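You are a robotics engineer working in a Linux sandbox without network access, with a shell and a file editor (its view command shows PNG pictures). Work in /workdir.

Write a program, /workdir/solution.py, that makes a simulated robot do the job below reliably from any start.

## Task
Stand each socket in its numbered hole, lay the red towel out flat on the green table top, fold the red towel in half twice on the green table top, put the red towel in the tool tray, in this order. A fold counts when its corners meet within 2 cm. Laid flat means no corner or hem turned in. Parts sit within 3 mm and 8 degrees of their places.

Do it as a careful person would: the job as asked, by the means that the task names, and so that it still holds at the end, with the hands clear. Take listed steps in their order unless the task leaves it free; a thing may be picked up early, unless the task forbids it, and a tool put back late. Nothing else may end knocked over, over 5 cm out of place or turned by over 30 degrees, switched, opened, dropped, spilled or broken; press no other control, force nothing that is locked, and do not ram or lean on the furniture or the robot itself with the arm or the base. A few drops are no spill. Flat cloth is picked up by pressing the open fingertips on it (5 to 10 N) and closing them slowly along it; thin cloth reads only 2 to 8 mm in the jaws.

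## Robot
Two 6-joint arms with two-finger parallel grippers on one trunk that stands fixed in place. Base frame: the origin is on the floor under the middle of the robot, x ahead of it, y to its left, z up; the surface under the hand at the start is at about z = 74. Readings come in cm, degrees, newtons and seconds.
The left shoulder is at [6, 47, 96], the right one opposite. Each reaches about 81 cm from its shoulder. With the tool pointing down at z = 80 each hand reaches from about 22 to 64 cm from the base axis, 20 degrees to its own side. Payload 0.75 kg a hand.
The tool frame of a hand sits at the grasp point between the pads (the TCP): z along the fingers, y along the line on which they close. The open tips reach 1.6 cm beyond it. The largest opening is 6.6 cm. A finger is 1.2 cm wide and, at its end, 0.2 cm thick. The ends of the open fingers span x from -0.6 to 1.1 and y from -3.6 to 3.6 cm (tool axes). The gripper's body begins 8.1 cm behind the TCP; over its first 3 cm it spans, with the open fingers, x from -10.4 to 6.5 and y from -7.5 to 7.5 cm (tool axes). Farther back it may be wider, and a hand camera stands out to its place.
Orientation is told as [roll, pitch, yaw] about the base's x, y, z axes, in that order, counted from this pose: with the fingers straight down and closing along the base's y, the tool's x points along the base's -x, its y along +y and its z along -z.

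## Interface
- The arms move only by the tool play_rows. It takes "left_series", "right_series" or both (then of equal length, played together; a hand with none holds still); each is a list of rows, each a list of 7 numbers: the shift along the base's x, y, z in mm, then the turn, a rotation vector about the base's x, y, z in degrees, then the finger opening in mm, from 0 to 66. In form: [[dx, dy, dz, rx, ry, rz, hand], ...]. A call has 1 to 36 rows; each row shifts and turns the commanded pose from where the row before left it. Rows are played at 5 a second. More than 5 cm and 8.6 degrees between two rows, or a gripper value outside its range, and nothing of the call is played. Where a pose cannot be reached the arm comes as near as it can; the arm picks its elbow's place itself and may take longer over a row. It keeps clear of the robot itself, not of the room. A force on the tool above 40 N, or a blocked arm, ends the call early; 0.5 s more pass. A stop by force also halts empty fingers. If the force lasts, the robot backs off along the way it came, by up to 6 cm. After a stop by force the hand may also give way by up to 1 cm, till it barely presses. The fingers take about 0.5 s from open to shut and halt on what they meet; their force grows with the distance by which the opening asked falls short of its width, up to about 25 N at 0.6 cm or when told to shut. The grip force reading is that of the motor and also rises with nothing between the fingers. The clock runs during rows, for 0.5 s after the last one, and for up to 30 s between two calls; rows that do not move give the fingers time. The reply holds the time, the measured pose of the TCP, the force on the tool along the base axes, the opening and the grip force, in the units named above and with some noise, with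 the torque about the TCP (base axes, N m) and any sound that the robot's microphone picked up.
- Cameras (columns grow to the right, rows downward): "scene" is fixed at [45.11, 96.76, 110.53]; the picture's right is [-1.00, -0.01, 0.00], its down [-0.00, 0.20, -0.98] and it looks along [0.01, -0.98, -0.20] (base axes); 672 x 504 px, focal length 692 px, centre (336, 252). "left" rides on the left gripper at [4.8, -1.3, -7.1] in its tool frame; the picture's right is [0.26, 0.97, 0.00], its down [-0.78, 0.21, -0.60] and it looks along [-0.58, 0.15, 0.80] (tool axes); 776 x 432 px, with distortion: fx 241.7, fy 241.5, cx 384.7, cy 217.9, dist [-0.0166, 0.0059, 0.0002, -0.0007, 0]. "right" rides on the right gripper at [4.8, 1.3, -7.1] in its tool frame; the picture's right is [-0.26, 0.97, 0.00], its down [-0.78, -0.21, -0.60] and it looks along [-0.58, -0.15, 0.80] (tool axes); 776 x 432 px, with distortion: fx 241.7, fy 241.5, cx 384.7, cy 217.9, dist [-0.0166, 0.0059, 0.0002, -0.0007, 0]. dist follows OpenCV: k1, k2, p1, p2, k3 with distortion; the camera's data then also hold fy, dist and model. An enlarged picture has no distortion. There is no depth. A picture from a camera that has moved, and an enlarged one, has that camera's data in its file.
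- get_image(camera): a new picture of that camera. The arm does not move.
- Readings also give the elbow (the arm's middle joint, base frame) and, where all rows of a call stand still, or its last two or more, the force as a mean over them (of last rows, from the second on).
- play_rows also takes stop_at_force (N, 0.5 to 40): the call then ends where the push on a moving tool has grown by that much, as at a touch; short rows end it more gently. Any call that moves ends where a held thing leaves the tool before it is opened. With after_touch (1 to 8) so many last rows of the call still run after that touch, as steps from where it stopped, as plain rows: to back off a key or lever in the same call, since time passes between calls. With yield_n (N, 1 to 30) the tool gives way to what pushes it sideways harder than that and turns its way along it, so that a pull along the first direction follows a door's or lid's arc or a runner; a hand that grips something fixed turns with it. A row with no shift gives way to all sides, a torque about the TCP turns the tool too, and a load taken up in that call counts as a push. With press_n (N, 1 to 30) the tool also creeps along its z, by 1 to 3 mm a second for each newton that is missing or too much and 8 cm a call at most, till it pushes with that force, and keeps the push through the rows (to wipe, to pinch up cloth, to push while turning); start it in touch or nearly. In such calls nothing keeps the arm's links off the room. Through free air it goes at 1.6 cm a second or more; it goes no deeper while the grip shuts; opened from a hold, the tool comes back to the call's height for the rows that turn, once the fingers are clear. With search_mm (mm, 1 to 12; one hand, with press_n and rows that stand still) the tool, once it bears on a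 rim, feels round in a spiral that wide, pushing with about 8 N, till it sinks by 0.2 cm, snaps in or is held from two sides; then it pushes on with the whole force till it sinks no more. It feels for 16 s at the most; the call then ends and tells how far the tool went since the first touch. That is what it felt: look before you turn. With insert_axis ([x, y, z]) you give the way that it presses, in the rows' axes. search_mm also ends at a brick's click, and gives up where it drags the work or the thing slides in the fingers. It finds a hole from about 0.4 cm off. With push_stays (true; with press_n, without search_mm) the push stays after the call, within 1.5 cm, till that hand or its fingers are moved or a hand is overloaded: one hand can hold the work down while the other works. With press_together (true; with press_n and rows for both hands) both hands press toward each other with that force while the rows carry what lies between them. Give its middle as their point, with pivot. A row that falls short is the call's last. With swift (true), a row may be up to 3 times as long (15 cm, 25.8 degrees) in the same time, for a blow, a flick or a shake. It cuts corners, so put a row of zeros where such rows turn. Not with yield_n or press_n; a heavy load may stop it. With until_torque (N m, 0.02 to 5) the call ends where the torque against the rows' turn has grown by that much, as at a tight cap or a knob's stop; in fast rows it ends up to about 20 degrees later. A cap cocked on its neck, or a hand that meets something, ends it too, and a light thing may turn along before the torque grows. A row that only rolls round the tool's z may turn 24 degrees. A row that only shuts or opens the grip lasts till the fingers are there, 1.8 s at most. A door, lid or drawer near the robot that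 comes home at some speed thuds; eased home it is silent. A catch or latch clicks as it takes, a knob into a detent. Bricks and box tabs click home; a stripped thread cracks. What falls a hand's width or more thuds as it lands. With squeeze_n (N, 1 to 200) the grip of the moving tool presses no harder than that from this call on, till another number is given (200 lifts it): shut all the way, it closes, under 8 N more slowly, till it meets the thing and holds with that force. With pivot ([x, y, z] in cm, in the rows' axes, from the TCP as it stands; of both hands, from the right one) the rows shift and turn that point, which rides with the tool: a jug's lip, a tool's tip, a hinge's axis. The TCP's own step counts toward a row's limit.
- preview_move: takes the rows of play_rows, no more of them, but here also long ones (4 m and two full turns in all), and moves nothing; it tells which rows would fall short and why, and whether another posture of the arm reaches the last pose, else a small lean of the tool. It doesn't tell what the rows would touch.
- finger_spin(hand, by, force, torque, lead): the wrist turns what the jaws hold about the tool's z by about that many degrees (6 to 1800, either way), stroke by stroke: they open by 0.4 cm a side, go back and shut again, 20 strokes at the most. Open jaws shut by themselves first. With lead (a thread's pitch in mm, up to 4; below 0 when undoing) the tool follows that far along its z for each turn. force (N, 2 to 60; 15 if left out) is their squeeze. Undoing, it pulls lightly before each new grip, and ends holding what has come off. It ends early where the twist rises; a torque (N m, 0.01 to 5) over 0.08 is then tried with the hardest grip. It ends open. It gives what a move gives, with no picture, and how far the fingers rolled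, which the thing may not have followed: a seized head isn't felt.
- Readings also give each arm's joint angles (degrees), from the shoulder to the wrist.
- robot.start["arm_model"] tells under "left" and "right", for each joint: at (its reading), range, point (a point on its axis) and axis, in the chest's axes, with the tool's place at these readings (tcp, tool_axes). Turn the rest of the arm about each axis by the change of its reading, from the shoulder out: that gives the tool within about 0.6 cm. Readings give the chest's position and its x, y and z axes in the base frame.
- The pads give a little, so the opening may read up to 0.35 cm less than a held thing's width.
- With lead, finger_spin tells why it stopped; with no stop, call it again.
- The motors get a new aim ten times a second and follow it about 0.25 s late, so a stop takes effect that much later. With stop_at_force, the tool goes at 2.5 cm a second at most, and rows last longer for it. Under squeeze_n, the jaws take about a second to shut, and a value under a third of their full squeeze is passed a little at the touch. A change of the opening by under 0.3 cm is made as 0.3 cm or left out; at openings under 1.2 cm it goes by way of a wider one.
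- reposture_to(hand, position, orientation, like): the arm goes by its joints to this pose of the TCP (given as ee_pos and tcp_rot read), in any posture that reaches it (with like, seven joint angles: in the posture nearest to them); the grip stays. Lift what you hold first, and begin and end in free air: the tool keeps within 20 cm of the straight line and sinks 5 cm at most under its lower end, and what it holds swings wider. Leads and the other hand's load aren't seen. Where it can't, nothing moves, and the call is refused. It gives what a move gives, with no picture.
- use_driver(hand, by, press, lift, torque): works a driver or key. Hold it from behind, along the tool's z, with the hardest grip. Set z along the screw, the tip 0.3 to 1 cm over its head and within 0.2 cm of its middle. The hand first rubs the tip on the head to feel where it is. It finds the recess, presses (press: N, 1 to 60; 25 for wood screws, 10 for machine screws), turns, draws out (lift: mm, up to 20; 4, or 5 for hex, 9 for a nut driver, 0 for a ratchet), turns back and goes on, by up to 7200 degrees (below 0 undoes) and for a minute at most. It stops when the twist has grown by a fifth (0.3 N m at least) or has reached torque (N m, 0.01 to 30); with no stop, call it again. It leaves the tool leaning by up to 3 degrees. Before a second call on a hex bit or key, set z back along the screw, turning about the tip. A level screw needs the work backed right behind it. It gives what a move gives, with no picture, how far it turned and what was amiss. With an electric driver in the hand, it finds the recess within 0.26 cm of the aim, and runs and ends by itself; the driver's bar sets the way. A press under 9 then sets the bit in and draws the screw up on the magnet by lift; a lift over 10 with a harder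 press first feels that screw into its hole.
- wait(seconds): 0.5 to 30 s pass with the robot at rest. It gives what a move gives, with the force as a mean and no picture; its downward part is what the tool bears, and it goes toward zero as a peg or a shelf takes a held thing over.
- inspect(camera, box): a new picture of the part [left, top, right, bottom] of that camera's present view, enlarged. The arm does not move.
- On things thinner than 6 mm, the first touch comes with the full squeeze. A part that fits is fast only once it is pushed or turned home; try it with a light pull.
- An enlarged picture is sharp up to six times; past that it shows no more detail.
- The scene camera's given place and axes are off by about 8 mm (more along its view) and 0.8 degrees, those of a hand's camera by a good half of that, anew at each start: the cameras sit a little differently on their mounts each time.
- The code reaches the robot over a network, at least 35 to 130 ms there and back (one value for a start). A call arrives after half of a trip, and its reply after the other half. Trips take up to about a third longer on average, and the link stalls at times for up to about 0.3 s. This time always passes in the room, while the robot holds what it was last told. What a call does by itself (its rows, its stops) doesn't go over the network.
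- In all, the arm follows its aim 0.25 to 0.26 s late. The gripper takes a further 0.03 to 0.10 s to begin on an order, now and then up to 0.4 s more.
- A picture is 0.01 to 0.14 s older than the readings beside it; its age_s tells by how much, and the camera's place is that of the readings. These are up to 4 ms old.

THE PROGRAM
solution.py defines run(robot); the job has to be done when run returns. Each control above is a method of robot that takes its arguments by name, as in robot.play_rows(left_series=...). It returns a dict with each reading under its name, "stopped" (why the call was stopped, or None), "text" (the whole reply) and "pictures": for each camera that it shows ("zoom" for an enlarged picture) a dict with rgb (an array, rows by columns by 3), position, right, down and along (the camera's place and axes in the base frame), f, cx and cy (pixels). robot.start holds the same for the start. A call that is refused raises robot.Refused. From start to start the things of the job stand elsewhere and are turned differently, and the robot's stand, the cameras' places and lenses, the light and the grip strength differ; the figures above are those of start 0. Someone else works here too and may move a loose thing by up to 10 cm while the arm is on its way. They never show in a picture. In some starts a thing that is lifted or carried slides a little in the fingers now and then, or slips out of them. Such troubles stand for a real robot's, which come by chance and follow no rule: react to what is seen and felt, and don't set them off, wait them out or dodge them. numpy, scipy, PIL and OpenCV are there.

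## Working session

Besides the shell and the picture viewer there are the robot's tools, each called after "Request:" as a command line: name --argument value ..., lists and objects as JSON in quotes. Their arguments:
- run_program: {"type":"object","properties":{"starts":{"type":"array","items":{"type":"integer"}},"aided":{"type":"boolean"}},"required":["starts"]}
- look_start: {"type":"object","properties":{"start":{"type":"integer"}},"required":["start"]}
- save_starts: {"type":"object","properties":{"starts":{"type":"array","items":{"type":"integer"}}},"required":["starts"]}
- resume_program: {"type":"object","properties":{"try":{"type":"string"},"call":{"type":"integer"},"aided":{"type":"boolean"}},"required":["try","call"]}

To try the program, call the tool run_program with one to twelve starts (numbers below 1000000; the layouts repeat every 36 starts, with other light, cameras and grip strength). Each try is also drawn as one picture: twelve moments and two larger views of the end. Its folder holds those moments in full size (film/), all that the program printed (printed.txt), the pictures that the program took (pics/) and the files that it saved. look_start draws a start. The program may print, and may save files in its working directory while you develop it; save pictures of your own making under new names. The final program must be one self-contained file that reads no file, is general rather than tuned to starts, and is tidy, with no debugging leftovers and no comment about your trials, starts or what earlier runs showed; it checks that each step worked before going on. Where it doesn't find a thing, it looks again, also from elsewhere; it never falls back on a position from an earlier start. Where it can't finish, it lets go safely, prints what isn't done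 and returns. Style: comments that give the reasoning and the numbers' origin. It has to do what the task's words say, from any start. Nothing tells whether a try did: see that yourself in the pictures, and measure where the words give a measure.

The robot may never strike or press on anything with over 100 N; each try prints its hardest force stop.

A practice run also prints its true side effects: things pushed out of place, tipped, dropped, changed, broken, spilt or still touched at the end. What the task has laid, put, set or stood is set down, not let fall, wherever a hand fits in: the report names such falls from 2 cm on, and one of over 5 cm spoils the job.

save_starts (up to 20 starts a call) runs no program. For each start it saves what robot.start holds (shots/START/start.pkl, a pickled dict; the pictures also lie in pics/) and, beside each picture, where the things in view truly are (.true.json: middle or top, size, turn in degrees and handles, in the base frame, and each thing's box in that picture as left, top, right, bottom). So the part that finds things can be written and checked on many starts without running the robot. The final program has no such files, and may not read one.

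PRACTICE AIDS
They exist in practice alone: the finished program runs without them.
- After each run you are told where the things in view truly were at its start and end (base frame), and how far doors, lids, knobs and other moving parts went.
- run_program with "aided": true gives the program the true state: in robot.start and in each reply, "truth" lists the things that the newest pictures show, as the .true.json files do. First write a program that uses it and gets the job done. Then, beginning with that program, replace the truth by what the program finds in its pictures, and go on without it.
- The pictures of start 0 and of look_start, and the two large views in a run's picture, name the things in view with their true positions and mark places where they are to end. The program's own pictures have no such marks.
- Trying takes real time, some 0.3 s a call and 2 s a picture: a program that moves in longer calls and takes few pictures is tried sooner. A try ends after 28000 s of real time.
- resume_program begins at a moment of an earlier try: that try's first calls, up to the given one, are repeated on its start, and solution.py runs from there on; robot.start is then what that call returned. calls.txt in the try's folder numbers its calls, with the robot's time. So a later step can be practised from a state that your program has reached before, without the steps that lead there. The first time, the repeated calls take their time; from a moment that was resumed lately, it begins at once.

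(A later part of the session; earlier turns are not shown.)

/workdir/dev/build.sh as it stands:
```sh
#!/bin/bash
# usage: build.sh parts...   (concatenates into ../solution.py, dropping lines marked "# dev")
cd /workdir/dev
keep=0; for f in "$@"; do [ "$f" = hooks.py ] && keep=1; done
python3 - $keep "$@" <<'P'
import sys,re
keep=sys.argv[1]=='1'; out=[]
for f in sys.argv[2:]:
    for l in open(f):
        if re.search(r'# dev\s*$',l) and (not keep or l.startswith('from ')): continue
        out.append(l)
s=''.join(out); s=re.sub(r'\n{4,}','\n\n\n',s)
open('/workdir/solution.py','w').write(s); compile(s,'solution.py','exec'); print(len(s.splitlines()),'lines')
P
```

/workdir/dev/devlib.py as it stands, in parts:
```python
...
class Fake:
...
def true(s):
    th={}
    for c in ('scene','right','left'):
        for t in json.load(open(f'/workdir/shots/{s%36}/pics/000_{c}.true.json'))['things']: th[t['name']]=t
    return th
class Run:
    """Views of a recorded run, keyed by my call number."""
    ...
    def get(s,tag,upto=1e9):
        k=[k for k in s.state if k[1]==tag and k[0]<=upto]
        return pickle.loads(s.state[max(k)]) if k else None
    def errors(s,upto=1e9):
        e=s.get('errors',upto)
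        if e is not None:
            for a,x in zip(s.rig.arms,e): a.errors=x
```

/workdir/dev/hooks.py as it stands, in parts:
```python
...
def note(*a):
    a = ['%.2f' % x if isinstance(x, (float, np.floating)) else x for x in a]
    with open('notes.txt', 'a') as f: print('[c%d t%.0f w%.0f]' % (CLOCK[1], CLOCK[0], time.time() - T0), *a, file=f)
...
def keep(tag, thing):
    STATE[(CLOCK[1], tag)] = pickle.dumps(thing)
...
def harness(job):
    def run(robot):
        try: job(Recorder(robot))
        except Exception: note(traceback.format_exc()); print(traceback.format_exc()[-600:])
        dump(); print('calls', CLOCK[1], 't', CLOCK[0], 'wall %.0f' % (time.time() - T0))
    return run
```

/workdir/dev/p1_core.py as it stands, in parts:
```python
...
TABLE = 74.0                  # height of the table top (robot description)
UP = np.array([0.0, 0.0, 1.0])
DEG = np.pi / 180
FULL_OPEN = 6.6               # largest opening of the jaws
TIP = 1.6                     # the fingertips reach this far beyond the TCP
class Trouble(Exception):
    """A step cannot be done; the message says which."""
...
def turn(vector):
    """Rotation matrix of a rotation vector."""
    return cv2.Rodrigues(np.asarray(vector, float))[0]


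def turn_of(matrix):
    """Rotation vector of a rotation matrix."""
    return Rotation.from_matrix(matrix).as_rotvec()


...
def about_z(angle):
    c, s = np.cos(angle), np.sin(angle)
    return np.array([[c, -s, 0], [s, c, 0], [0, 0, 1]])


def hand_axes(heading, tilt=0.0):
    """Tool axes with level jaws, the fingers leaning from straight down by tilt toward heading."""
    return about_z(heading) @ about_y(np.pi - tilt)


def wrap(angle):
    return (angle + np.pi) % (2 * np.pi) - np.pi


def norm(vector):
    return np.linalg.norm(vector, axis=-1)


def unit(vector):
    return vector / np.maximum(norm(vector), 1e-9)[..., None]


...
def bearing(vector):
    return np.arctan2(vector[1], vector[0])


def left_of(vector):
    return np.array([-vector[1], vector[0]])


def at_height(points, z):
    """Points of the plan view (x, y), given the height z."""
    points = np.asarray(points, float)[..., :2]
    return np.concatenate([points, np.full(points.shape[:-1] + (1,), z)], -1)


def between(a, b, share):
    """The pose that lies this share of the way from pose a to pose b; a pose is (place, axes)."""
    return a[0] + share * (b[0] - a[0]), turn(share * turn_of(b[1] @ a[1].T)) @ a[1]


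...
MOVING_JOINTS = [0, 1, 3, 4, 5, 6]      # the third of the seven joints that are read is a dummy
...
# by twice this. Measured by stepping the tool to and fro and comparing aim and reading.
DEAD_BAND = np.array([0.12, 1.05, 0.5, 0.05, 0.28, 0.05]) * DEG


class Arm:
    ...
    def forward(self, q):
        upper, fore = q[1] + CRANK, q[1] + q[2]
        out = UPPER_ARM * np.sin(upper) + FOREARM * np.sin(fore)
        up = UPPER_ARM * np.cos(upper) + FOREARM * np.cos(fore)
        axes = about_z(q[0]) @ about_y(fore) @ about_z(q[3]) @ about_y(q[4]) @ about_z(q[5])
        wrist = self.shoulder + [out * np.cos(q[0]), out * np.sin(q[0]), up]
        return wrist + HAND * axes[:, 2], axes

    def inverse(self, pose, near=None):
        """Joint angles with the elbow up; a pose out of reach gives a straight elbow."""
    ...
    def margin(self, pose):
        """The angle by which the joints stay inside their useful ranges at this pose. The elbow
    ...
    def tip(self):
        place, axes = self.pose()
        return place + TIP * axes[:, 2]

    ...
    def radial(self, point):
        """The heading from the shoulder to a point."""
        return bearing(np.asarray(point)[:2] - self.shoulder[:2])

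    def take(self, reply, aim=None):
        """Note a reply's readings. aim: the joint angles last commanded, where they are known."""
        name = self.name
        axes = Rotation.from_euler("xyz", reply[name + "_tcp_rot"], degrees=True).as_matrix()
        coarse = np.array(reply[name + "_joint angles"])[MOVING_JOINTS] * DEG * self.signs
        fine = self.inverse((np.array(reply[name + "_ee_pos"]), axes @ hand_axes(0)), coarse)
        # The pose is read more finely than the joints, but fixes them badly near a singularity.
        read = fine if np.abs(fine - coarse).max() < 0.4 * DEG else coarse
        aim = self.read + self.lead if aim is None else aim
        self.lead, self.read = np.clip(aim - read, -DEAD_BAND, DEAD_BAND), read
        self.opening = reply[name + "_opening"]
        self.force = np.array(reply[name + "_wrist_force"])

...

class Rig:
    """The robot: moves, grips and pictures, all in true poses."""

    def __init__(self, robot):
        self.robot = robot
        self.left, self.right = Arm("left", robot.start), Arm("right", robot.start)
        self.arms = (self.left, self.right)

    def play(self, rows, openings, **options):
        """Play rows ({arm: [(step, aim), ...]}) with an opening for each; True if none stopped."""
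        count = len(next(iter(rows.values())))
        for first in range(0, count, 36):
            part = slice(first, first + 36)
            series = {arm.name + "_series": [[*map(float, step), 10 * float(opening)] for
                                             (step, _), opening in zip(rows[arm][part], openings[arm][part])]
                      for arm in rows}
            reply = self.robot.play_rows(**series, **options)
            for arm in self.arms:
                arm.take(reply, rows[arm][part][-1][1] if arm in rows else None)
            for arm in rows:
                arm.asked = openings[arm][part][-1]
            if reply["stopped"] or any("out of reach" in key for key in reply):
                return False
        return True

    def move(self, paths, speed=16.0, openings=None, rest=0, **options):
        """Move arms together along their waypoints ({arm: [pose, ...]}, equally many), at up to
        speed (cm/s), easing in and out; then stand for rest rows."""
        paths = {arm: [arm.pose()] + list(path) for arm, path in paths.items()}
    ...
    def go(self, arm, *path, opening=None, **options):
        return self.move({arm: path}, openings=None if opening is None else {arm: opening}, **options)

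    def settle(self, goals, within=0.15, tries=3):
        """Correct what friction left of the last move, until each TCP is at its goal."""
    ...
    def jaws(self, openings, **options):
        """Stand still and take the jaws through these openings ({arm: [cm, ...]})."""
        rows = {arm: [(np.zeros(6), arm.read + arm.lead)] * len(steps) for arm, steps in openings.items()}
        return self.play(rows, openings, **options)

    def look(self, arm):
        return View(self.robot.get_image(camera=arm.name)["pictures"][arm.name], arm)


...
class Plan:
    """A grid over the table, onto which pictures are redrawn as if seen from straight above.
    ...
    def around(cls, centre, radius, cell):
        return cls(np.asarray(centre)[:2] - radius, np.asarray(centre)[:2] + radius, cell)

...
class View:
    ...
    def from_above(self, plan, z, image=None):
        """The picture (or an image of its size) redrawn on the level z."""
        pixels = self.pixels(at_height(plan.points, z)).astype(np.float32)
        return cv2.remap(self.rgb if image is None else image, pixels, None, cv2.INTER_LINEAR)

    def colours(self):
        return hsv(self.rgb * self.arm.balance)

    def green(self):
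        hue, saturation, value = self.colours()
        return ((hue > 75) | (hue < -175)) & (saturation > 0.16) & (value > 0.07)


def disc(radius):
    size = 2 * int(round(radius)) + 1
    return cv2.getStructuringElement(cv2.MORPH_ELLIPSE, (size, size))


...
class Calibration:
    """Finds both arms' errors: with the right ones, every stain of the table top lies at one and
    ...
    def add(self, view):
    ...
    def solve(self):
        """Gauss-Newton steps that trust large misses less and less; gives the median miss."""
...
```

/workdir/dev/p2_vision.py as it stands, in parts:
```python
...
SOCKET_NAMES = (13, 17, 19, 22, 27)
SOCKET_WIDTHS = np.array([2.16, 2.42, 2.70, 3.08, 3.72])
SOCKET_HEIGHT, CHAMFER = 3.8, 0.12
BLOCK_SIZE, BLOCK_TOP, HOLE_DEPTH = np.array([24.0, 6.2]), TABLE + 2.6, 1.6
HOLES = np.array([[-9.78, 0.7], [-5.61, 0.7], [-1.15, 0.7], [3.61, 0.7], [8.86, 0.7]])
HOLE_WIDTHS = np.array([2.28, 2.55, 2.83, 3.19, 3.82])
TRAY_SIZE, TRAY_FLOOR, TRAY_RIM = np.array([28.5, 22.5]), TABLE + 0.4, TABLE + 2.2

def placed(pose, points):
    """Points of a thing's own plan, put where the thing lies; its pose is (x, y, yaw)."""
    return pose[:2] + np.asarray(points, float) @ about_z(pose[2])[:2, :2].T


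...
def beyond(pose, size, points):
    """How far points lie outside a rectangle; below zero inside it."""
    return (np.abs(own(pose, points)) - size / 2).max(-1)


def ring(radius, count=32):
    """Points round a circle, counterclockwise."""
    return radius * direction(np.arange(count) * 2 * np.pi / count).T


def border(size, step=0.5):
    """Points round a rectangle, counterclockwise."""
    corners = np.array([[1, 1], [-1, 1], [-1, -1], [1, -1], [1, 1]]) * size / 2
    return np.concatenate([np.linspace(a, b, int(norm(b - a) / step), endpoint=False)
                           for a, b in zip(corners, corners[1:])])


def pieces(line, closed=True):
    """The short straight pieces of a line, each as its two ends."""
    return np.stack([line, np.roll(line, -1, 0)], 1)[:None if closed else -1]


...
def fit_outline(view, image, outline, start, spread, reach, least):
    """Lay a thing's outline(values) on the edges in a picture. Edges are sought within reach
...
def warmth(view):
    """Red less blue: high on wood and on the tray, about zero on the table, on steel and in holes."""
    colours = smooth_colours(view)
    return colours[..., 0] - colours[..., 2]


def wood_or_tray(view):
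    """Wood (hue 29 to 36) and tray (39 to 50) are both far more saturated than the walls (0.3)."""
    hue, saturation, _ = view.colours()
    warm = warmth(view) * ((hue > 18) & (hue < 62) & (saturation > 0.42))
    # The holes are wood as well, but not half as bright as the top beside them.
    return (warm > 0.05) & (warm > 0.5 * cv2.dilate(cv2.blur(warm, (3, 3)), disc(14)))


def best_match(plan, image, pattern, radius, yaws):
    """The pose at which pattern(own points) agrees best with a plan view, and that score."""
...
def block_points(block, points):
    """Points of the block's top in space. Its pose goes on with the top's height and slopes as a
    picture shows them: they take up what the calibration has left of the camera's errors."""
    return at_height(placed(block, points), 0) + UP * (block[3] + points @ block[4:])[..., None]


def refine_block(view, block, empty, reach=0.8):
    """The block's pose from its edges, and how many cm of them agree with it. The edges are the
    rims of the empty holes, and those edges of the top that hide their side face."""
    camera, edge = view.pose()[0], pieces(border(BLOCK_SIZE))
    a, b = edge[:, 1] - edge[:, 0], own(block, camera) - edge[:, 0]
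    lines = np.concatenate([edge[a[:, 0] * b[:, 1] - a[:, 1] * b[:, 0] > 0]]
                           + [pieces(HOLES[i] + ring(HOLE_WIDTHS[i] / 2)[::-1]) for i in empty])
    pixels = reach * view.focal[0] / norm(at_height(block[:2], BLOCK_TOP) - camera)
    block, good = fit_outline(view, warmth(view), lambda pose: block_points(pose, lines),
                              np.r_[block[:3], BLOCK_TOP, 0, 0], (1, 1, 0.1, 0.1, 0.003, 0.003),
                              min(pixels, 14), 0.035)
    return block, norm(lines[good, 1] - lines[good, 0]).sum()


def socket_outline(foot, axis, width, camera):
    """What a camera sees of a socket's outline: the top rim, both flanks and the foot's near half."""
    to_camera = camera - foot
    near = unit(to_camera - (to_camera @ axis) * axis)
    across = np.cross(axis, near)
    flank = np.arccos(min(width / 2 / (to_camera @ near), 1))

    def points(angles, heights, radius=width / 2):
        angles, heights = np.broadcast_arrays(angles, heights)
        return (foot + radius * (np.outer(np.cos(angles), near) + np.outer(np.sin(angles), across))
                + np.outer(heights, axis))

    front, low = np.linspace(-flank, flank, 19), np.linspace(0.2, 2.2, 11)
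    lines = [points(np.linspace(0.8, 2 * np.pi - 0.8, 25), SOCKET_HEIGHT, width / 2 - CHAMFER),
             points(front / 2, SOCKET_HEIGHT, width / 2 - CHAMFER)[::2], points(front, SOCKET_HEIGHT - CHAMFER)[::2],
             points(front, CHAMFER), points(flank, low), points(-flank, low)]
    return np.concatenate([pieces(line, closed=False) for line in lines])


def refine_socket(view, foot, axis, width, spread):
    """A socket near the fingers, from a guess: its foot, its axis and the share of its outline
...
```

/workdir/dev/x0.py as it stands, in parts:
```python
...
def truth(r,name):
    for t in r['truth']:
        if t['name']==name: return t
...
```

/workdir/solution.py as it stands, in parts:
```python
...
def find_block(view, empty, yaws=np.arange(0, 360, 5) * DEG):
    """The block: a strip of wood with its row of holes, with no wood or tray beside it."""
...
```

```bash
cd /workdir/dev
python3 - <<'E'
s=open('p1_core.py').read()
s=s.replace('''DEAD_BAND = np.array([0.12, 1.05, 0.5, 0.05, 0.28, 0.05]) * DEG
''','''DEAD_BAND = np.array([0.12, 0.5, 0.5, 0.05, 0.28, 0.05]) * DEG
# To lift the arm, the shoulder needs this much more for each cm that the hand is out.
LIFT_BAND = np.array([0, 0.03, 0, 0, 0, 0]) * DEG
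# Corners of the hand in the tool's axes, from the robot description: the bases of the fingers,
# the bracket on its back, the camera, and the wrist.
HAND_CORNERS = np.array([[x, side * y, z] for side in (-1, 1) for x, y, z in (
    (-1.5, 7.0, -8.1), (1.5, 7.0, -8.1), (-1.5, 7.0, -11.1), (1.5, 7.0, -11.1), (-10.4, 2.5, -8.1),
    (-10.4, 2.5, -13.0), (6.5, 3.5, -7.0), (6.5, 3.5, -11.1), (4.0, 4.0, -22.0), (-4.0, 4.0, -22.0))])
''')
a=s.index('    def take(self'); b=s.index('class Rig:')
s=s[:a]+'''    def within_band(self, lead, joints):
        out = norm(self.forward(joints)[0][:2] - self.shoulder[:2])
        return np.clip(lead, -DEAD_BAND - LIFT_BAND * out, DEAD_BAND)

    def take(self, reply, aim=None):
        """Note a reply's readings. aim: the last row's joint angles and their lead."""
        name = self.name
        axes = Rotation.from_euler("xyz", reply[name + "_tcp_rot"], degrees=True).as_matrix()
        coarse = np.array(reply[name + "_joint angles"])[MOVING_JOINTS] * DEG * self.signs
        fine = self.inverse((np.array(reply[name + "_ee_pos"]), axes @ hand_axes(0)), coarse)
        # The pose is read more finely than the joints, but fixes them badly near a singularity.
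        read = fine if np.abs(fine - coarse).max() < 0.4 * DEG else coarse
        joints, lead = aim or (self.read, self.lead)
        # A joint that has followed its aim is at the edge of its band, wherever it came to rest.
        followed = (read - self.read) * np.sign(lead) > 0.15 * DEG
        lead = np.where(followed & (np.abs(lead) >= DEAD_BAND), lead, joints + lead - read)
        if "commanded pose is now the measured one" in (reply.get("stopped") or ""):
            lead = np.zeros(6)
        self.lead, self.read = self.within_band(lead, read), read
        self.opening = reply[name + "_opening"]
        self.force = np.array(reply[name + "_wrist_force"])

    def rows(self, poses):
        """Rows that lead through these poses, each joint's aim led across its dead band."""
        path = [self.read]
        for pose in poses:
            path.append(self.inverse(pose, path[-1] + self.errors[:6]) - self.errors[:6])
        # A joint is worth leading across its band only where it has a tenth of a degree to go.
        moving = np.ptp(path, axis=0) > 0.1 * DEG
        lead, rows = self.lead, []
        before = self.forward(self.read + lead)
        for joints, goal in zip(path, path[1:]):
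            lead = self.within_band(lead + 20 * moving * (goal - joints), goal)
            after = self.forward(goal + lead)
            rows.append((np.r_[10 * (after[0] - before[0]), turn_of(after[1] @ before[1].T) / DEG], (goal, lead)))
            before = after
        return rows

    def steered(self, point, target, axes):
        """The pose near axes that takes a point of the hand (in the tool's axes) to target with
        the elbow still. In a short way down the elbow hardly turns, so its dead band would show in
        full as a side step; the wrist, with half the band and half the lever, stands in for it."""
        joints = self.read + self.errors[:6]

        def pose(steps):
            return self.forward(joints + np.insert(steps, 2, 0))

        def misfit(steps):
            place, turned = pose(steps)
            return np.r_[(place + turned @ point - target) / 0.01, turn_of(turned @ axes.T) / DEG]

        return pose(optimize.least_squares(misfit, np.zeros(5)).x)


'''+s[b:]
s=s.replace('''        self.arms = (self.left, self.right)

    def play''','''        self.arms = (self.left, self.right)
        self.wall = -np.inf             # y of the wall at the table's right end, once it is seen

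    def wall_gap(self, pose):
        return (pose[0] + HAND_CORNERS @ pose[1].T)[:, 1].min() - self.wall

    def fits(self, arm, *poses):
        """How freely an arm takes these poses: its least margin, where a cm beyond the first to
        the wall counts like 5 degrees in a joint. Below zero it cannot take them."""
        return min(min(arm.margin(pose), (self.wall_gap(pose) - 1) * 5 * DEG) for pose in poses)

    def way(self, start, goal, height):
        """Waypoints that rise to height, cross over, keeping off the wall, and come down."""
        ends = [(at_height(place, max(place[2], height)), axes) for place, axes in (start, goal)]
        across = [between(*ends, share) for share in np.linspace(0, 1, 7)]
        across[1:-1] = [(place + [0, max(0, 1.5 - self.wall_gap((place, axes))), 0], axes) for place, axes in across[1:-1]]
        return across + [goal]

    def travel(self, arm, goal, height=84.0, **options):
        return self.go(arm, *self.way(arm.pose(), goal, height), **options)

    def play''')
s=s.replace("[(np.zeros(6), arm.read + arm.lead)] * len(steps)","[(np.zeros(6), None)] * len(steps)")
open('p1_core.py','w').write(s)

s=open('p2_vision.py').read()
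s=s.replace("SOCKET_HEIGHT, CHAMFER = 3.8, 0.12","SOCKET_HEIGHT, CHAMFER = 3.8, 0.1")
s=s.replace('''                              np.r_[block[:3], BLOCK_TOP, 0, 0], (1,''','''                              np.r_[block[:4], 0, 0], (1,''')
s=s.replace('''def socket_outline(''','''def find_block(views, empty):
    """The block: a strip of wood with a row of holes, with no wood or tray beside it."""
    plan = Plan(BENCH_LOW, BENCH_HIGH, 0.3)
    wood = np.max([view.from_above(plan, BLOCK_TOP, wood_or_tray(view).astype(np.float32))
                   * view.sees(plan, BLOCK_TOP, 2.6) for view in views], axis=0)

    def pattern(points):
        outside = beyond(np.zeros(3), BLOCK_SIZE, points)
        holes = [norm(points - hole) < width / 2 for hole, width in zip(HOLES, HOLE_WIDTHS)]
        top = (outside < 0) & ~np.any(holes, 0)
        bare = 0.5 * ((outside > 0) & (outside < 1.5)) + sum(holes[i] for i in empty)
        return top / top.sum() - 1.3 * bare / bare.sum()

    rough, _ = best_match(plan, wood, pattern, 14.5, np.arange(0, 360, 5) * DEG)
    # The strip may be matched end for end, or one hole along, if fingers hide an end: edges decide.
    guesses = [np.r_[placed(rough, [shift, 0]), rough[2] + half, BLOCK_TOP]
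               for shift in (0, -4.6, 4.6) for half in (0, np.pi)]
    block, length = max((refine_block(view, guess, empty) for view in views for guess in guesses),
                        key=lambda fit: fit[1])
    note('find_block', block, length)  # dev
    return block if length > 22 + 4 * len(empty) else None


def socket_outline(''')
s=s.replace('''def placed(pose''','''# The part of the room that the hands can work in.
BENCH_LOW, BENCH_HIGH = (20, -70), (95, 45)


def placed(pose''',1)
s+='''

def find_tray(views):
    """The tray's pose: the one large yellow patch."""
    plan = Plan(BENCH_LOW, BENCH_HIGH, 0.3)
    votes = 0
    for view in views:
        hue, saturation, value = view.colours()
        yellow = (hue > 36) & (hue < 62) & (saturation > 0.55) & (value > 0.08)
        votes += view.from_above(plan, TRAY_RIM, np.float32(yellow) - view.green()) * view.sees(plan, TRAY_RIM, 2.0)

    def pattern(points):
        outside = beyond(np.zeros(3), TRAY_SIZE, points)
        return ((outside < 0) * 2.0 - (outside < 2)) / (outside < 0).sum()

    tray, score = best_match(plan, np.clip(votes, -1, 1), pattern, 21, np.arange(0, 180, 3) * DEG)
    note('find_tray', tray, score)  # dev
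    return tray if score > 0.5 else None


def find_wall(views):
    """The y at which the green top ends on the right, where a wall stands."""
    plan = Plan((30, -80), (80, -30), 0.25)
    green = np.max([view.from_above(plan, TABLE, np.uint8(view.green() & (view.colours()[1] > 0.22)))
                    * view.sees(plan, TABLE, 2.0) for view in views], axis=0)
    green = cv2.morphologyEx(green, cv2.MORPH_OPEN, disc(3))
    # Things hide the edge in places, but never show green beyond it.
    return plan.place([0, np.percentile(green.argmax(1)[green.any(1)], 15)])[1]


def find_red(views, plan):
    """The points of a plan that the red towel covers or hides."""
    return plan.points[np.any([view.from_above(plan, TABLE + 1, np.uint8(view.red())) * view.sees(plan, TABLE, 2.0)
                               for view in views], axis=0)]


def socket_tops(view, top):
    """Tops of standing sockets at this height, as (x, y, width). Their sides mirror the tray, but
    their tops mirror the ceiling: each is a colourless disc with yellow all round."""
    camera = view.pose()[0]
    plan = Plan.around(camera, min(1.8 * (camera[2] - top), 35), 0.08)
    warm = warmth(view)
    # The second term in the divisor keeps the noise of black pixels from counting as colour.
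    tint = warm / (view.colours()[2] + 0.25 * cv2.dilate(cv2.blur(warm, (5, 5)), disc(20)) + 0.01)
    plain = cv2.morphologyEx(view.from_above(plan, top, np.uint8(tint < 0.38)), cv2.MORPH_OPEN, disc(1))
    count, labels, stats, _ = cv2.connectedComponentsWithStats(plain)
    found = []
    for label in range(1, count):
        if not 1.2 < stats[label, cv2.CC_STAT_AREA] * plan.cell ** 2 < 15:
            continue
        hull = cv2.convexHull(np.argwhere(labels == label))
        centre, radius = cv2.minEnclosingCircle(hull)
        if cv2.contourArea(hull) < 0.6 * np.pi * radius ** 2:
            continue
        guess = np.r_[plan.place(centre), 2 * np.sqrt(cv2.contourArea(hull) / np.pi) * plan.cell]
        circle, good = fit_outline(view, -tint, lambda c: at_height(pieces(c[:2] + ring(c[2] / 2)), top),
                                   guess, (0.5, 0.5, 0.5), 4, 0.15)
        if good.mean() > 0.6 and 1.6 < circle[2] < 4.2:
            found.append(circle)
    return found


def find_sockets(views, tray):
    """The sockets that stand in the tray, from the narrowest to the widest."""
    groups = []
    for view in views:
        for circle in socket_tops(view, TRAY_FLOOR + SOCKET_HEIGHT):
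            if beyond(tray, TRAY_SIZE, circle) < 0:
                group = next((group for group in groups if norm(group[0][:2] - circle[:2]) < 1.2), None)
                groups.append([circle]) if group is None else group.append(circle)
    return sorted((np.median(group, axis=0) for group in groups), key=lambda circle: circle[2])
'''
open('p2_vision.py','w').write(s)

s=open('p1_core.py').read()
s=s.replace('''    def colours(self):
''','''    def sees(self, plan, z, slant):
        """Which points of a plan lie no farther out than slant times the camera's height over z."""
        camera = self.pose()[0]
        return norm(plan.points - camera[:2]) < slant * (camera[2] - z)

    def colours(self):
''')
s=s.replace('''(value > 0.07)

''','''(value > 0.07)

    def red(self):
        hue, saturation, value = self.colours()
        return (hue > -25) & (hue < 17) & (saturation > 0.35) & (value > 0.06)

''',1)
open('p1_core.py','w').write(s)
E
cat > p3_sockets.py <<'E'
from p2_vision import *  # dev


# ---------------------------------------------------------------------------- the first look round

def looking(arm, place, tilt=0, roll=0):
    """A pose that leans out from the shoulder by tilt and is rolled about the fingers (degrees).
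    The camera looks 36 degrees ahead of the fingers, so at a tilt of -25 it sees almost straight down."""
    place = np.array(place, float)
    return place, hand_axes(arm.radial(place), tilt * DEG) @ about_z(roll * DEG)


def survey(rig):
    """Look over the table with both hands and calibrate them; gives the right hand's views.
    The poses differ in reach, tilt and roll, so that the error of every joint shows."""
    tour = [(((38, 14, 95), -20, 0), ((45, -46, 95), -25, 0)),
            (((50, 18, 90), 15, 50), ((38, -44, 93), -15, -30)),
            (((42, 22, 88), -15, -50), ((55, -47, 95), -20, 0)),
            (((55, 22, 87), 20, 0), ((66, -44, 90), 20, 25)),
            (((46, 20, 90), 0, 0), ((52, -24, 90), 15, -55)),
            (((34, 30, 96), -10, 0), ((42, -2, 88), 5, 40))]
    calibration = Calibration(rig)
    views = []
    for stops in tour:
        rig.move({arm: [looking(arm, *stop)] for arm, stop in zip(rig.arms, stops)}, rest=2)
        views += [rig.look(arm) for arm in rig.arms]
    for view in views:
        calibration.add(view)
    miss = calibration.solve()
    note('calibration', miss, len(calibration.links), *[a.errors for a in rig.arms])  # dev
    keep('errors', [a.errors for a in rig.arms])  # dev
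    rig.wall = find_wall(views[1::2])
    note('wall', rig.wall)  # dev
    return views[1::2]


# ---------------------------------------------------------------------------- the sockets

TILTS = np.array([15, 20, 25, 30, 35, 40]) * DEG     # beyond 40 the camera comes down on the sockets
HEADINGS = np.arange(-90, 91, 10) * DEG
# The fingers cross a socket's axis 0.6 below its top and end 0.8 beyond it. That leaves them
# half a cm over the block when the socket is home.
GRIP_HEIGHT = SOCKET_HEIGHT - 0.6
CARRY_HEIGHT = 80.2         # of a carried socket's foot: 1.4 over the sockets that are in the block
EASY_REACH = 66.5           # from the shoulder; with a tilt of 35 degrees this leaves 2 cm in hand
BLOCK_GYRATION = 9.0        # radius at which the table's friction on the block acts


def gripping(foot, axes):
    return foot + GRIP_HEIGHT * UP - (TIP - 0.8) * axes[:, 2], axes


def dragged(block, pin, step):
    """The block's pose after its point pin has been moved by a small step, the rest trailing."""
    lever = placed(block, pin) - block[:2]
    spin = left_of(lever) @ step / (BLOCK_GYRATION ** 2 + lever @ lever)
    return block + np.r_[step - spin * left_of(lever), spin]


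class Sockets:
    """Stands the sockets in the block, with the right hand. Holes that are out of reach or too
    near the wall are brought nearer: a fingertip in an empty hole slides the block, and slides
    it back before the last holes are filled."""

    def __init__(self, rig, views):
        self.rig, self.arm = rig, rig.right
        self.empty = list(range(5))
        self.towel = find_red(views, Plan(BENCH_LOW, BENCH_HIGH, 1.0))
        self.tray, self.standing = None, {}
        self.read_tray(views[:3])
        self.block = find_block(views[2:5], self.empty)
        self.home = None

    # ------------------------------------------------------------ looking

    def read_tray(self, views):
        """Tell the sockets in the tray apart by their widths; the jaws check this later."""
        tray = find_tray(views)
        self.tray = self.tray if tray is None else tray
        found = [] if self.tray is None else find_sockets(views, self.tray)
        cost = np.array([[(circle[2] + 0.12 - SOCKET_WIDTHS[i]) ** 2 for circle in found] for i in self.empty])
        self.standing = {self.empty[row]: found[column][:2]
                         for row, column in zip(*optimize.linear_sum_assignment(cost))}
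        note('tray', self.tray, 'standing', self.standing, 'found', *found)  # dev

    def look_from(self, stops):
        views = []
        for place, tilt, roll in stops:
            place = at_height(np.maximum(place[:2], [30, self.rig.wall + 13]), place[2])
            self.rig.travel(self.arm, looking(self.arm, place, tilt, roll), opening=FULL_OPEN, rest=2)
            views.append(self.rig.look(self.arm))
        return views

    def look_at_tray(self):
        middle = np.array([42, -47]) if self.tray is None else self.tray[:2]
        self.read_tray(self.look_from([(at_height(middle + shift, 93), tilt, roll) for shift, tilt, roll in
                                       (((6, 2), -25, 0), ((-2, 4), -15, -25), ((9, -3), -20, 20))]))

    def look_at_block(self):
        """Find the block anew: from just short of where it was, then from farther off."""
        middle = np.array([68, -45]) if self.block is None else self.block[:2]
        out = middle - self.arm.shoulder[:2]
        near = self.arm.shoulder[:2] + unit(out) * min(norm(out) - 7, 61)
        views = []
        for stops in ([(at_height(near, 90), 15, 0)],
                      [(at_height(near + [-5, 7], 93), 0, -20), (at_height(near + [-5, -7], 93), 0, 20)],
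                      [((52, -22, 93), 0, -30), ((50, -48, 96), -15, 0)]):
            views += self.look_from(stops)
            block = find_block(views, self.empty)
            if block is not None:
                self.block = block
                return
        raise Trouble("the socket block was not found")

    # ------------------------------------------------------------ what the arm can reach

    def headings(self, foot, tilt):
        """The headings at which a socket standing here can be held and lifted, the best first."""
        def ease(heading):
            axes = hand_axes(heading, tilt)
            return self.rig.fits(self.arm, gripping(foot, axes), gripping(at_height(foot, CARRY_HEIGHT), axes))

        eases = {heading: ease(heading) for heading in HEADINGS}
        return sorted((heading for heading in HEADINGS if eases[heading] > 0),
                      key=lambda heading: 0.05 * abs(heading - self.arm.radial(foot)) - min(eases[heading], 8 * DEG))

    def seat(self, block, index):
        return at_height(placed(block, HOLES[index]), BLOCK_TOP - HOLE_DEPTH)

    def reaches(self, block, index, tilts=TILTS[:-1]):
        return any(self.headings(self.seat(block, index), tilt) for tilt in tilts[::-1])

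    def choose_grip(self, foot, seat):
        """Axes for picking up and for setting down. They share their tilt, so the socket arrives
        upright; the least tilt that will do gives the camera the best view of the hole."""
        for tilt in TILTS:
            for there, here in itertools.product(self.headings(seat, tilt)[:3], self.headings(foot, tilt)):
                start, goal = (gripping(at_height(place, CARRY_HEIGHT), hand_axes(heading, tilt))
                               for place, heading in ((foot, here), (seat, there)))
                if min(self.arm.margin(pose) for pose in self.rig.way(start, goal, 0)) > 0:
                    return start[1], goal[1]
        return None

    # ------------------------------------------------------------ sliding the block

    def shortfall(self, block, holes):
        """By how much the worst of these holes is too far out, or too near the wall, for ease."""
        places = placed(block, HOLES[holes])
        return max(0, norm(places - self.arm.shoulder[:2]).max() - EASY_REACH, self.rig.wall + 7.5 - places[:, 1].min())

    def astray(self, block):
        """How far the block is from its place; 1 is what the task allows (5 cm, 30 degrees)."""
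        return np.hypot(norm(block[:2] - self.home[:2]) / 5, wrap(block[2] - self.home[2]) / (30 * DEG))

    def clearance(self, block):
        edge = placed(block, border(BLOCK_SIZE, 2.0))
        gaps = [edge[:, 1].min() - self.rig.wall, beyond(block, BLOCK_SIZE, self.towel).min(initial=9) + 1.5]
        return min(gaps if self.tray is None else gaps + [beyond(self.tray, TRAY_SIZE, edge).min()])

    def hooking(self, place, axes, depth=1.25):
        """The pose with the shut fingertips this deep in a hole, through the middle of its mouth."""
        return at_height(place, BLOCK_TOP) + (depth / -axes[2, 2] - TIP) * axes[:, 2], axes

    def hook_axes(self, *places):
        for tilt, swing in itertools.product(np.r_[TILTS, 45 * DEG], np.array([0, -20, -40]) * DEG):
            axes = hand_axes(self.arm.radial(places[0]) + swing, tilt)
            if self.rig.fits(self.arm, *[self.hooking(place, axes, depth) for place in places for depth in (1.25, -3)]) > 0:
                return axes
        return None

    def slides(self, block, steps=14):
        """Every straight slide by an empty hole that touches nothing, as (hole, shift, pose after)."""
        least = min(1.0, self.clearance(block) - 0.05)
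        for index, step in itertools.product(self.empty, ring(1.0, 24)):
            pose = block
            for count in range(1, steps + 1):
                pose = dragged(pose, HOLES[index], step)
                if self.clearance(pose) < least:
                    break
                yield index, count * step, pose

    def slide_block(self, cost):
        """Make the slide that lowers cost(pose) most, and look where the block has got to."""
        rig, arm, block = self.rig, self.arm, self.block[:3]
        hooks = {i for i in self.empty if self.hook_axes(placed(block, HOLES[i])) is not None}
        slides = [slide for slide in self.slides(block) if slide[0] in hooks and cost(slide[2]) < cost(block)]
        for index, shift, pose in sorted(slides, key=lambda slide: cost(slide[2]) + 0.02 * norm(slide[1])):
            # The fingers, 1 cm across, first cross the hole before they bear on its side.
            shift = shift + unit(shift) * (HOLE_WIDTHS[index] / 2 - 0.6)
            place = placed(block, HOLES[index])
            axes = self.hook_axes(place, place + shift)
            if axes is not None:
                break
        else:
            return False
        note('slide', index, shift, 'from', block, 'to', pose, 'cost', cost(block), cost(pose))  # dev
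        rig.travel(arm, self.hooking(place, axes, -3), opening=0.0, rest=1)
        seen, length = refine_block(rig.look(arm), self.block, self.empty)
        note('slide look', seen, length)  # dev
        if length > 15:
            place = placed(seen, HOLES[index])
            rig.go(arm, self.hooking(place, axes, -0.8), speed=6)
            rig.go(arm, self.hooking(place, axes), speed=3)
            note('hooked', arm.tip(), self.hooking(place, axes)[0] - arm.pose()[0])  # dev
            if arm.tip()[2] < BLOCK_TOP - 0.6:
                for share in np.linspace(0, 1, 2 + int(norm(shift) / 5))[1:]:
                    rig.go(arm, self.hooking(place + share * shift, axes), speed=5)
                    note('slid', arm.tip(), self.hooking(place + share * shift, axes)[0] - arm.pose()[0], arm.force)  # dev
                place = place + shift - unit(shift) * 0.4
                self.block = np.r_[pose, self.block[3:]]
            rig.go(arm, self.hooking(place, axes), self.hooking(place, axes, -3), speed=6)
        self.look_at_block()
        note('slid to', self.block)  # dev
        return True

    # ------------------------------------------------------------ one socket

    def pick(self, index, axes):
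        """Grip a socket and lift it. Gives its foot and axis in the tool's axes, or None."""
        rig, arm, width = self.rig, self.arm, SOCKET_WIDTHS[index]
        foot = at_height(self.standing.pop(index), TRAY_FLOOR)
        rig.travel(arm, gripping(foot + 4.5 * UP, axes), opening=width + 2.6, rest=1)
        tops = [top for top in socket_tops(rig.look(arm), foot[2] + SOCKET_HEIGHT) if norm(top[:2] - foot[:2]) < 1.5]
        note('pick', index, foot, 'seen', *tops)  # dev
        if not tops:
            return None
        foot = at_height(tops[0], foot[2])
        rig.go(arm, gripping(foot + 1.5 * UP, axes), speed=8)
        rig.go(arm, gripping(foot, axes), speed=4)
        miss = arm.pose()[0] - gripping(foot, axes)[0]
        note('at socket', miss)  # dev
        if norm(miss) > 0.35:
            rig.settle({arm: gripping(foot, axes)}, within=0.25, tries=2)
        foot, _, share = refine_socket(rig.look(arm), foot, UP, width, np.array([0.25, 0.25, 0.08, 1e-3]))
        rig.jaws({arm: [0.0, 0.0]})
        # The pads give, so the jaws read a mm less than the socket's width.
        held = int(np.abs(SOCKET_WIDTHS - 0.1 - arm.opening).argmin())
        note('gripped', arm.opening, held, foot, share)  # dev
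        if held != index or arm.opening < 1.7:
            rig.jaws({arm: [width + 2.6] * 2})
            if arm.opening > 1.7 and held in self.standing:
                self.standing[index], self.standing[held] = self.standing[held], foot[:2]
            return None
        place, turned = arm.pose()
        # Shutting has drawn the socket to the middle between the jaws.
        guess = place + turned @ (turned.T @ (foot - place) * [1, 0, 1])
        foot, axis, share = refine_socket(rig.look(arm), guess, UP, width, np.array([0.12, 0.12, 0.04, 0.008]))
        note('in hand', turned.T @ (foot - place), share)  # dev
        rig.go(arm, (place + (CARRY_HEIGHT - foot[2]) * UP, turned), speed=10)
        return turned.T @ (foot - place), turned.T @ axis

    def holding(self, index):
        return self.arm.opening > SOCKET_WIDTHS[index] - 0.45

    def check_grip(self, view, index, grip):
        """The socket's place in the hand; it is taken anew if the picture shows that it has slid."""
        place, axes = self.arm.pose()
        foot, axis = place + axes @ grip[0], axes @ grip[1]
        same, slid = (refine_socket(view, foot, axis, SOCKET_WIDTHS[index], np.array(spread))
                      for spread in ([0.04, 0.04, 0.04, 0.006], [0.3, 0.3, 0.4, 0.1]))
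        note('check grip', same[0] - foot, same[2], slid[0] - foot, slid[1], slid[2])  # dev
        foot, axis, _ = slid if slid[2] > same[2] + 0.15 else same
        return axes.T @ (foot - place), axes.T @ axis

    def insert(self, index, axes, grip):
        """Bring the held socket over its hole and lower it in; True once it is at the bottom.
        Socket and hole are measured in the same picture, so the arm's own errors drop out."""
        rig, arm = self.rig, self.arm

        def upright():
            lean = np.cross(axes @ grip[1], UP)
            return turn(lean) @ axes

        def over(height):
            return block_points(self.block, HOLES[index]) + height * UP - upright() @ grip[0], upright()

        def foot_from_hole():
            place, turned = arm.pose()
            return place + turned @ grip[0] - block_points(self.block, HOLES[index])

        def lower(height, speed):
            target = block_points(self.block, HOLES[index]) + height * UP
            rig.go(arm, arm.steered(grip[0], target, upright()), speed=speed)
            note('lower', height, foot_from_hole(), arm.force)  # dev

        rig.travel(arm, over(2.4), height=over(CARRY_HEIGHT - BLOCK_TOP)[0][2], rest=1)
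        for attempt in range(5):
            if not self.holding(index):
                return False
            view = rig.look(arm)
            block, length = refine_block(view, self.block, self.empty)
            note('over hole', block, length)  # dev
            if length < 9:
                return False
            self.block, grip = block, self.check_grip(view, index, grip)
            note('foot', foot_from_hole())  # dev
            if attempt or norm(foot_from_hole()[:2]) > 0.4:
                rig.go(arm, over(2.0), speed=5)
                note('again', foot_from_hole())  # dev
            for height in (1.0, 0.45, 0.15):
                if foot_from_hole()[2] > height + 0.1 or norm(foot_from_hole()[:2]) > 0.06:
                    lower(min(height, foot_from_hole()[2] - 0.1), 3)
            # The soft arm presses with 4 N for each cm that it is held back, so a miss is gentle.
            lower(-0.9, 2.5)
            if foot_from_hole()[2] > -0.35 and attempt >= 2:
                rig.jaws({arm: [0.0] * 3}, press_n=6, search_mm=3, insert_axis=[0, 0, -1])
                note('searched', foot_from_hole())  # dev
            if foot_from_hole()[2] < -0.35:
                place, turned = arm.pose()
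                rig.go(arm, arm.steered(grip[0], place + turned @ grip[0]
                                        - (foot_from_hole()[2] + HOLE_DEPTH + 0.4) * UP, turned), speed=3, rest=1)
                note('bottom', foot_from_hole(), arm.force)  # dev
                if foot_from_hole()[2] < 0.35 - HOLE_DEPTH:
                    return True
                rig.go(arm, (arm.pose()[0] + 2.5 * UP, turned), speed=4)
        return False

    def place(self, index):
        rig, arm = self.rig, self.arm
        grips = self.choose_grip(at_height(self.standing[index], TRAY_FLOOR), self.seat(self.block, index))
        note('PLACE', index, grips and [(np.arccos(-a[2, 2]) / DEG).round() for a in grips], grips and [(bearing(a[:, 2]) / DEG).round() for a in grips], 'R', norm(self.seat(self.block, index)[:2] - arm.shoulder[:2]))  # dev
        if grips is None:
            raise Trouble("no grip takes the %d socket to its hole" % SOCKET_NAMES[index])
        grip = self.pick(index, grips[0])
        if grip is None:
            return
        if not self.insert(index, grips[1], grip):
            raise Trouble("insert failed")
        rig.jaws({arm: [SOCKET_WIDTHS[index] + 1.4] * 2})
        seat = block_points(self.block, HOLES[index]) - HOLE_DEPTH * UP
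        foot, axis, share = refine_socket(rig.look(arm), seat, UP, SOCKET_WIDTHS[index], np.array([0.15, 0.15, 0.15, 0.02]))
        note('seated', foot - seat, axis, share)  # dev
        self.empty.remove(index)

    def run(self):
        if self.block is None:
            self.look_at_block()
        self.home = self.block[:3]
        slides = 0
        for _ in range(25):
            if not self.empty:
                return
            # Farthest first, so that no socket stands between the camera and the next hole.
            order = sorted(self.empty, key=lambda i: -norm(self.seat(self.block, i)[:2] - self.arm.shoulder[:2]))
            awkward = [i for i in order if not self.reaches(self.home, i)]
            if len(awkward) == len(order):
                awkward = awkward[:-1]
            wanted = awkward or order
            index = wanted[0]
            if not awkward and self.astray(self.block) > 0.6 and slides < 8 and self.slide_block(
                    lambda pose: self.astray(pose) + 0.2 * self.shortfall(pose, order)):
                slides += 1
            elif not self.reaches(self.block, index) and slides < 8 and self.slide_block(
                    lambda pose: self.shortfall(pose, wanted) + 0.2 * self.astray(pose)):
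                slides += 1
            elif index not in self.standing:
                self.look_at_tray()
            else:
                self.place(index)
E
cat > e5.py <<'E'
from p3_sockets import *  # dev
from hooks import *  # dev

def job(robot):
    rig = Rig(robot)
    views = survey(rig)
    s = Sockets(rig, views)
    s.run()
    rig.travel(rig.right, looking(rig.right, (50, -35, 92)))
    note('END astray', s.astray(s.block))

run = harness(job)
E
cat > t_plan.py <<'E'
import builtins,time
builtins.note=lambda *a:None; builtins.keep=builtins.note
from devlib import *
from p3_sockets import *
np.set_printoptions(precision=1,suppress=True,linewidth=200)
N=['thirteen','seventeen','nineteen','twenty-two','twenty-seven']
for st in range(36):
    rig=Rig(Fake(start(st))); rig.wall=-63.6; T=true(st); t0=time.time()
    s=Sockets.__new__(Sockets); s.rig=rig; s.arm=rig.right; s.empty=list(range(5))
    b=T['socket block']; s.block=np.r_[b['centre'][:2],b['yaw']*DEG,76.6,0,0]; t=T['tool tray']; s.tray=np.r_[t['centre'][:2],t['yaw']*DEG]
    c=np.array(T['red towel']['corners'])[:,:2]; s.towel=np.concatenate([np.linspace(a,b,15) for a,b in zip(c,np.roll(c,1,0))])
    s.standing={i:np.array(T[n+' millimetre socket']['centre'][:2]) for i,n in enumerate(N)}
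    out=[]
    class Stop(Exception): pass
    def nt(*a):
        if a[0]=='slide': out.append('S%d%s'%(a[1],a[2])); s.new=a[6]; raise Stop
    builtins.note=nt
    orig=Sockets.slide_block
    def slide(cost):
        try: return orig(s,cost)
        except Stop: s.block=np.r_[s.new,s.block[3:]]; return True
    s.slide_block=slide
    def place(i):
        g=s.choose_grip(at_height(s.standing[i],TRAY_FLOOR),s.seat(s.block,i)); s.empty.remove(i)
        out.append('%d:'%i+('NONE' if g is None else 't%.0f h%.0f,%.0f'%(np.arccos(-g[0][2,2])/DEG,bearing(g[0][:,2])/DEG,bearing(g[1][:,2])/DEG)))
    s.place=place; s.run()
    print(st,' '.join(out),'| %.2f'%s.astray(s.block),'%.0fs'%(time.time()-t0))
E
python3 t_plan.py
```

```text
0 S2[-8.8  0. ] 4:t20 h-40,10 3:t15 h-10,10 S2[4.8 0. ] 2:t20 h40,0 S1[1.7 0. ] 1:t20 h-60,0 S0[1.1 1.1] 0:t20 h0,-10 | 0.57 1s
1 4:t25 h-30,0 3:t15 h-60,0 2:t15 h50,10 1:t15 h-40,10 0:t15 h-40,10 | 0.00 0s
2 4:t15 h-10,-20 3:t15 h-40,0 2:t15 h-40,0 1:t15 h-40,0 0:t15 h-30,10 | 0.00 0s
3 S2[-9.5 -2.5] 0:t20 h-50,0 1:t15 h70,0 S2[8.5 2.3] 2:t20 h50,0 3:t15 h-60,0 4:t15 h40,10 | 0.20 0s
4 0:t30 h-50,10 1:t25 h-30,10 4:t25 h-30,0 2:t25 h50,10 3:t25 h-60,0 | 0.00 0s
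5 4:t20 h50,20 0:t20 h-50,0 1:t20 h70,0 3:t20 h-70,10 2:t20 h50,10 | 0.00 0s
6 S2[-9.5  2.5] 0:t20 h-50,10 1:t15 h-50,10 S2[ 5.9 -3.4] S2[1.6 0.9] 2:t25 h-50,0 3:t20 h-90,0 4:t15 h50,-10 | 0.53 1s
7 S0[-6.7  6.7] 4:t20 h-30,0 S0[ 6. -6.] 3:t25 h-70,0 2:t15 h50,0 1:t15 h-40,0 0:t15 h-40,0 | 0.18 0s
8 4:t30 h50,-10 3:t20 h-90,0 2:t15 h-50,0 1:t15 h-40,0 0:t15 h-30,10 | 0.00 0s
9 0:t15 h-30,-30 1:t15 h-40,0 2:t15 h-40,0 3:t20 h-50,0 4:t15 h-10,10 | 0.00 0s
10 4:t15 h40,10 3:t20 h-90,0 0:t30 h-50,-30 2:t15 h-50,0 1:t15 h70,-10 | 0.00 0s
11 S2[-10.8   0. ] 0:t20 h-50,0 1:t15 h-40,0 S2[6.8 0. ] 2:t20 h50,0 S3[4. 0.] 3:t20 h-70,10 4:t15 h-20,10 | 0.33 1s
12 0:t35 h-50,20 1:t30 h-30,10 2:t25 h50,10 3:t20 h-60,10 4:t20 h-20,0 | 0.00 0s
13 S0[-12.6  -7.3] 4:t20 h-30,0 3:t15 h-60,0 S1[10.1  5.8] 2:t25 h50,10 1:t15 h-40,0 0:t15 h-40,0 | 0.59 0s
14 S0[-11.1  -3. ] 4:t20 h-30,0 3:t15 h-60,0 S0[10.2  2.7] 2:t20 h50,0 1:t15 h-40,0 0:t15 h-40,0 | 0.20 0s
15 4:t30 h50,20 3:t25 h-60,10 2:t20 h50,10 1:t20 h70,0 0:t15 h-30,0 | 0.00 0s
16 S3[-13.    7.5] 0:t20 h-50,0 1:t15 h-40,0 S3[ 9.5 -5.5] S3[-0.5 -1.9] S4[-0.  -2.3] 2:t20 h-50,0 S3[5. 0.] 3:t20 h-90,0 4:t15 h-20,0 | 0.10 1s
17 S1[-12.7  -7.3] 4:t20 h-30,0 3:t20 h-90,0 S2[10.2  5.9] S2[-0.5  1.8] S1[1.7 0. ] 2:t25 h-50,0 1:t15 h-40,0 0:t15 h-30,0 | 0.42 1s
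18 S2[-8.4 -8.4] 0:t25 h-50,0 1:t15 h-40,0 S2[4.9 8.5] S2[ 1.8 -0.5] 2:t25 h-50,10 3:t20 h-90,10 4:t15 h-20,10 | 0.46 1s
19 S3[-7.  0.] 4:t20 h-30,10 S3[6. 0.] 3:t25 h-90,10 2:t15 h-50,0 1:t15 h-40,0 0:t15 h-30,0 | 0.20 0s
20 4:t30 h-90,-20 3:t20 h-30,0 2:t15 h40,0 1:t30 h-90,-10 0:t15 h60,10 | 0.00 0s
21 S2[-9.8  0. ] 4:t20 h-20,0 S1[6.7 0. ] S1[0.  1.7] 3:t20 h-60,0 S2[2.8 0. ] 2:t20 h-40,0 1:t15 h60,10 0:t15 h-10,10 | 0.55 1s
22 0:t30 h-50,20 1:t25 h-30,10 2:t20 h50,10 3:t15 h-90,10 4:t15 h40,0 | 0.00 0s
23 S3[3.  5.2] 4:t15 h-20,-30 S3[-2.  -3.5] 3:t15 h-60,-10 2:t15 h50,0 1:t15 h-40,0 0:t15 h-40,10 | 0.39 0s
24 S2[-10.4   2.8] 0:t20 h-50,-20 1:t15 h70,-10 S2[ 8.5 -2.3] 2:t25 h50,0 3:t15 h-70,0 4:t15 h40,0 | 0.40 0s
25 S1[-5.7  0. ] 0:t20 h-40,10 S1[3.7 0. ] 1:t25 h70,10 2:t15 h-50,10 3:t20 h-90,0 4:t15 h40,0 | 0.37 0s
26 0:t20 h-40,-20 1:t20 h-40,0 2:t15 h-50,0 3:t15 h-50,0 4:t15 h40,10 | 0.00 0s
27 4:t25 h-30,10 3:t20 h-90,10 2:t15 h-50,0 1:t15 h-40,0 0:t15 h-30,0 | 0.00 0s
28 4:t20 h-20,10 3:t15 h-40,10 2:t15 h30,0 1:t15 h60,0 0:t15 h-30,-10 | 0.00 0s
29 S1[1.5 5.5] 0:t15 h-40,-30 S1[-1.2 -4.5] 1:t15 h70,-30 2:t15 h50,0 3:t15 h-60,0 4:t15 h40,10 | 0.20 0s
30 S2[-9.5  2.5] 0:t25 h-50,10 1:t15 h-40,0 S2[ 7.5 -2. ] 2:t25 h-50,0 3:t15 h-50,0 4:t15 h40,-10 | 0.40 0s
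31 S4[ -0.  -13.3] S1[-4.8  8.4] 0:t20 h-40,10 S1[ 3.2 -1.8] S4[-2.2  3.7] S1[ 0.4 -1.6] S3[0. 2.] S1[ 0.8 -1.5] S4[0.  2.3] 1:t25 h60,0 2:t15 h30,0 3:t15 h-50,0 4:t15 h10,0 | 1.23 1s
32 S3[-6.8  1.8] 4:t20 h50,10 S3[ 5.8 -1.6] 3:t25 h-60,0 2:t15 h-40,0 1:t15 h70,0 0:t15 h-40,-10 | 0.19 0s
33 0:t30 h-50,10 1:t25 h60,10 2:t15 h-40,0 3:t15 h-40,0 4:t15 h0,-10 | 0.00 0s
34 4:t20 h-30,10 3:t15 h-50,10 2:t15 h-50,0 1:t15 h-40,0 0:t15 h-30,0 | 0.00 0s
35 4:t25 h30,0 3:t20 h-40,0 2:t20 h-40,10 0:t20 h-60,10 1:t20 h30,10 | 0.00 0s
```

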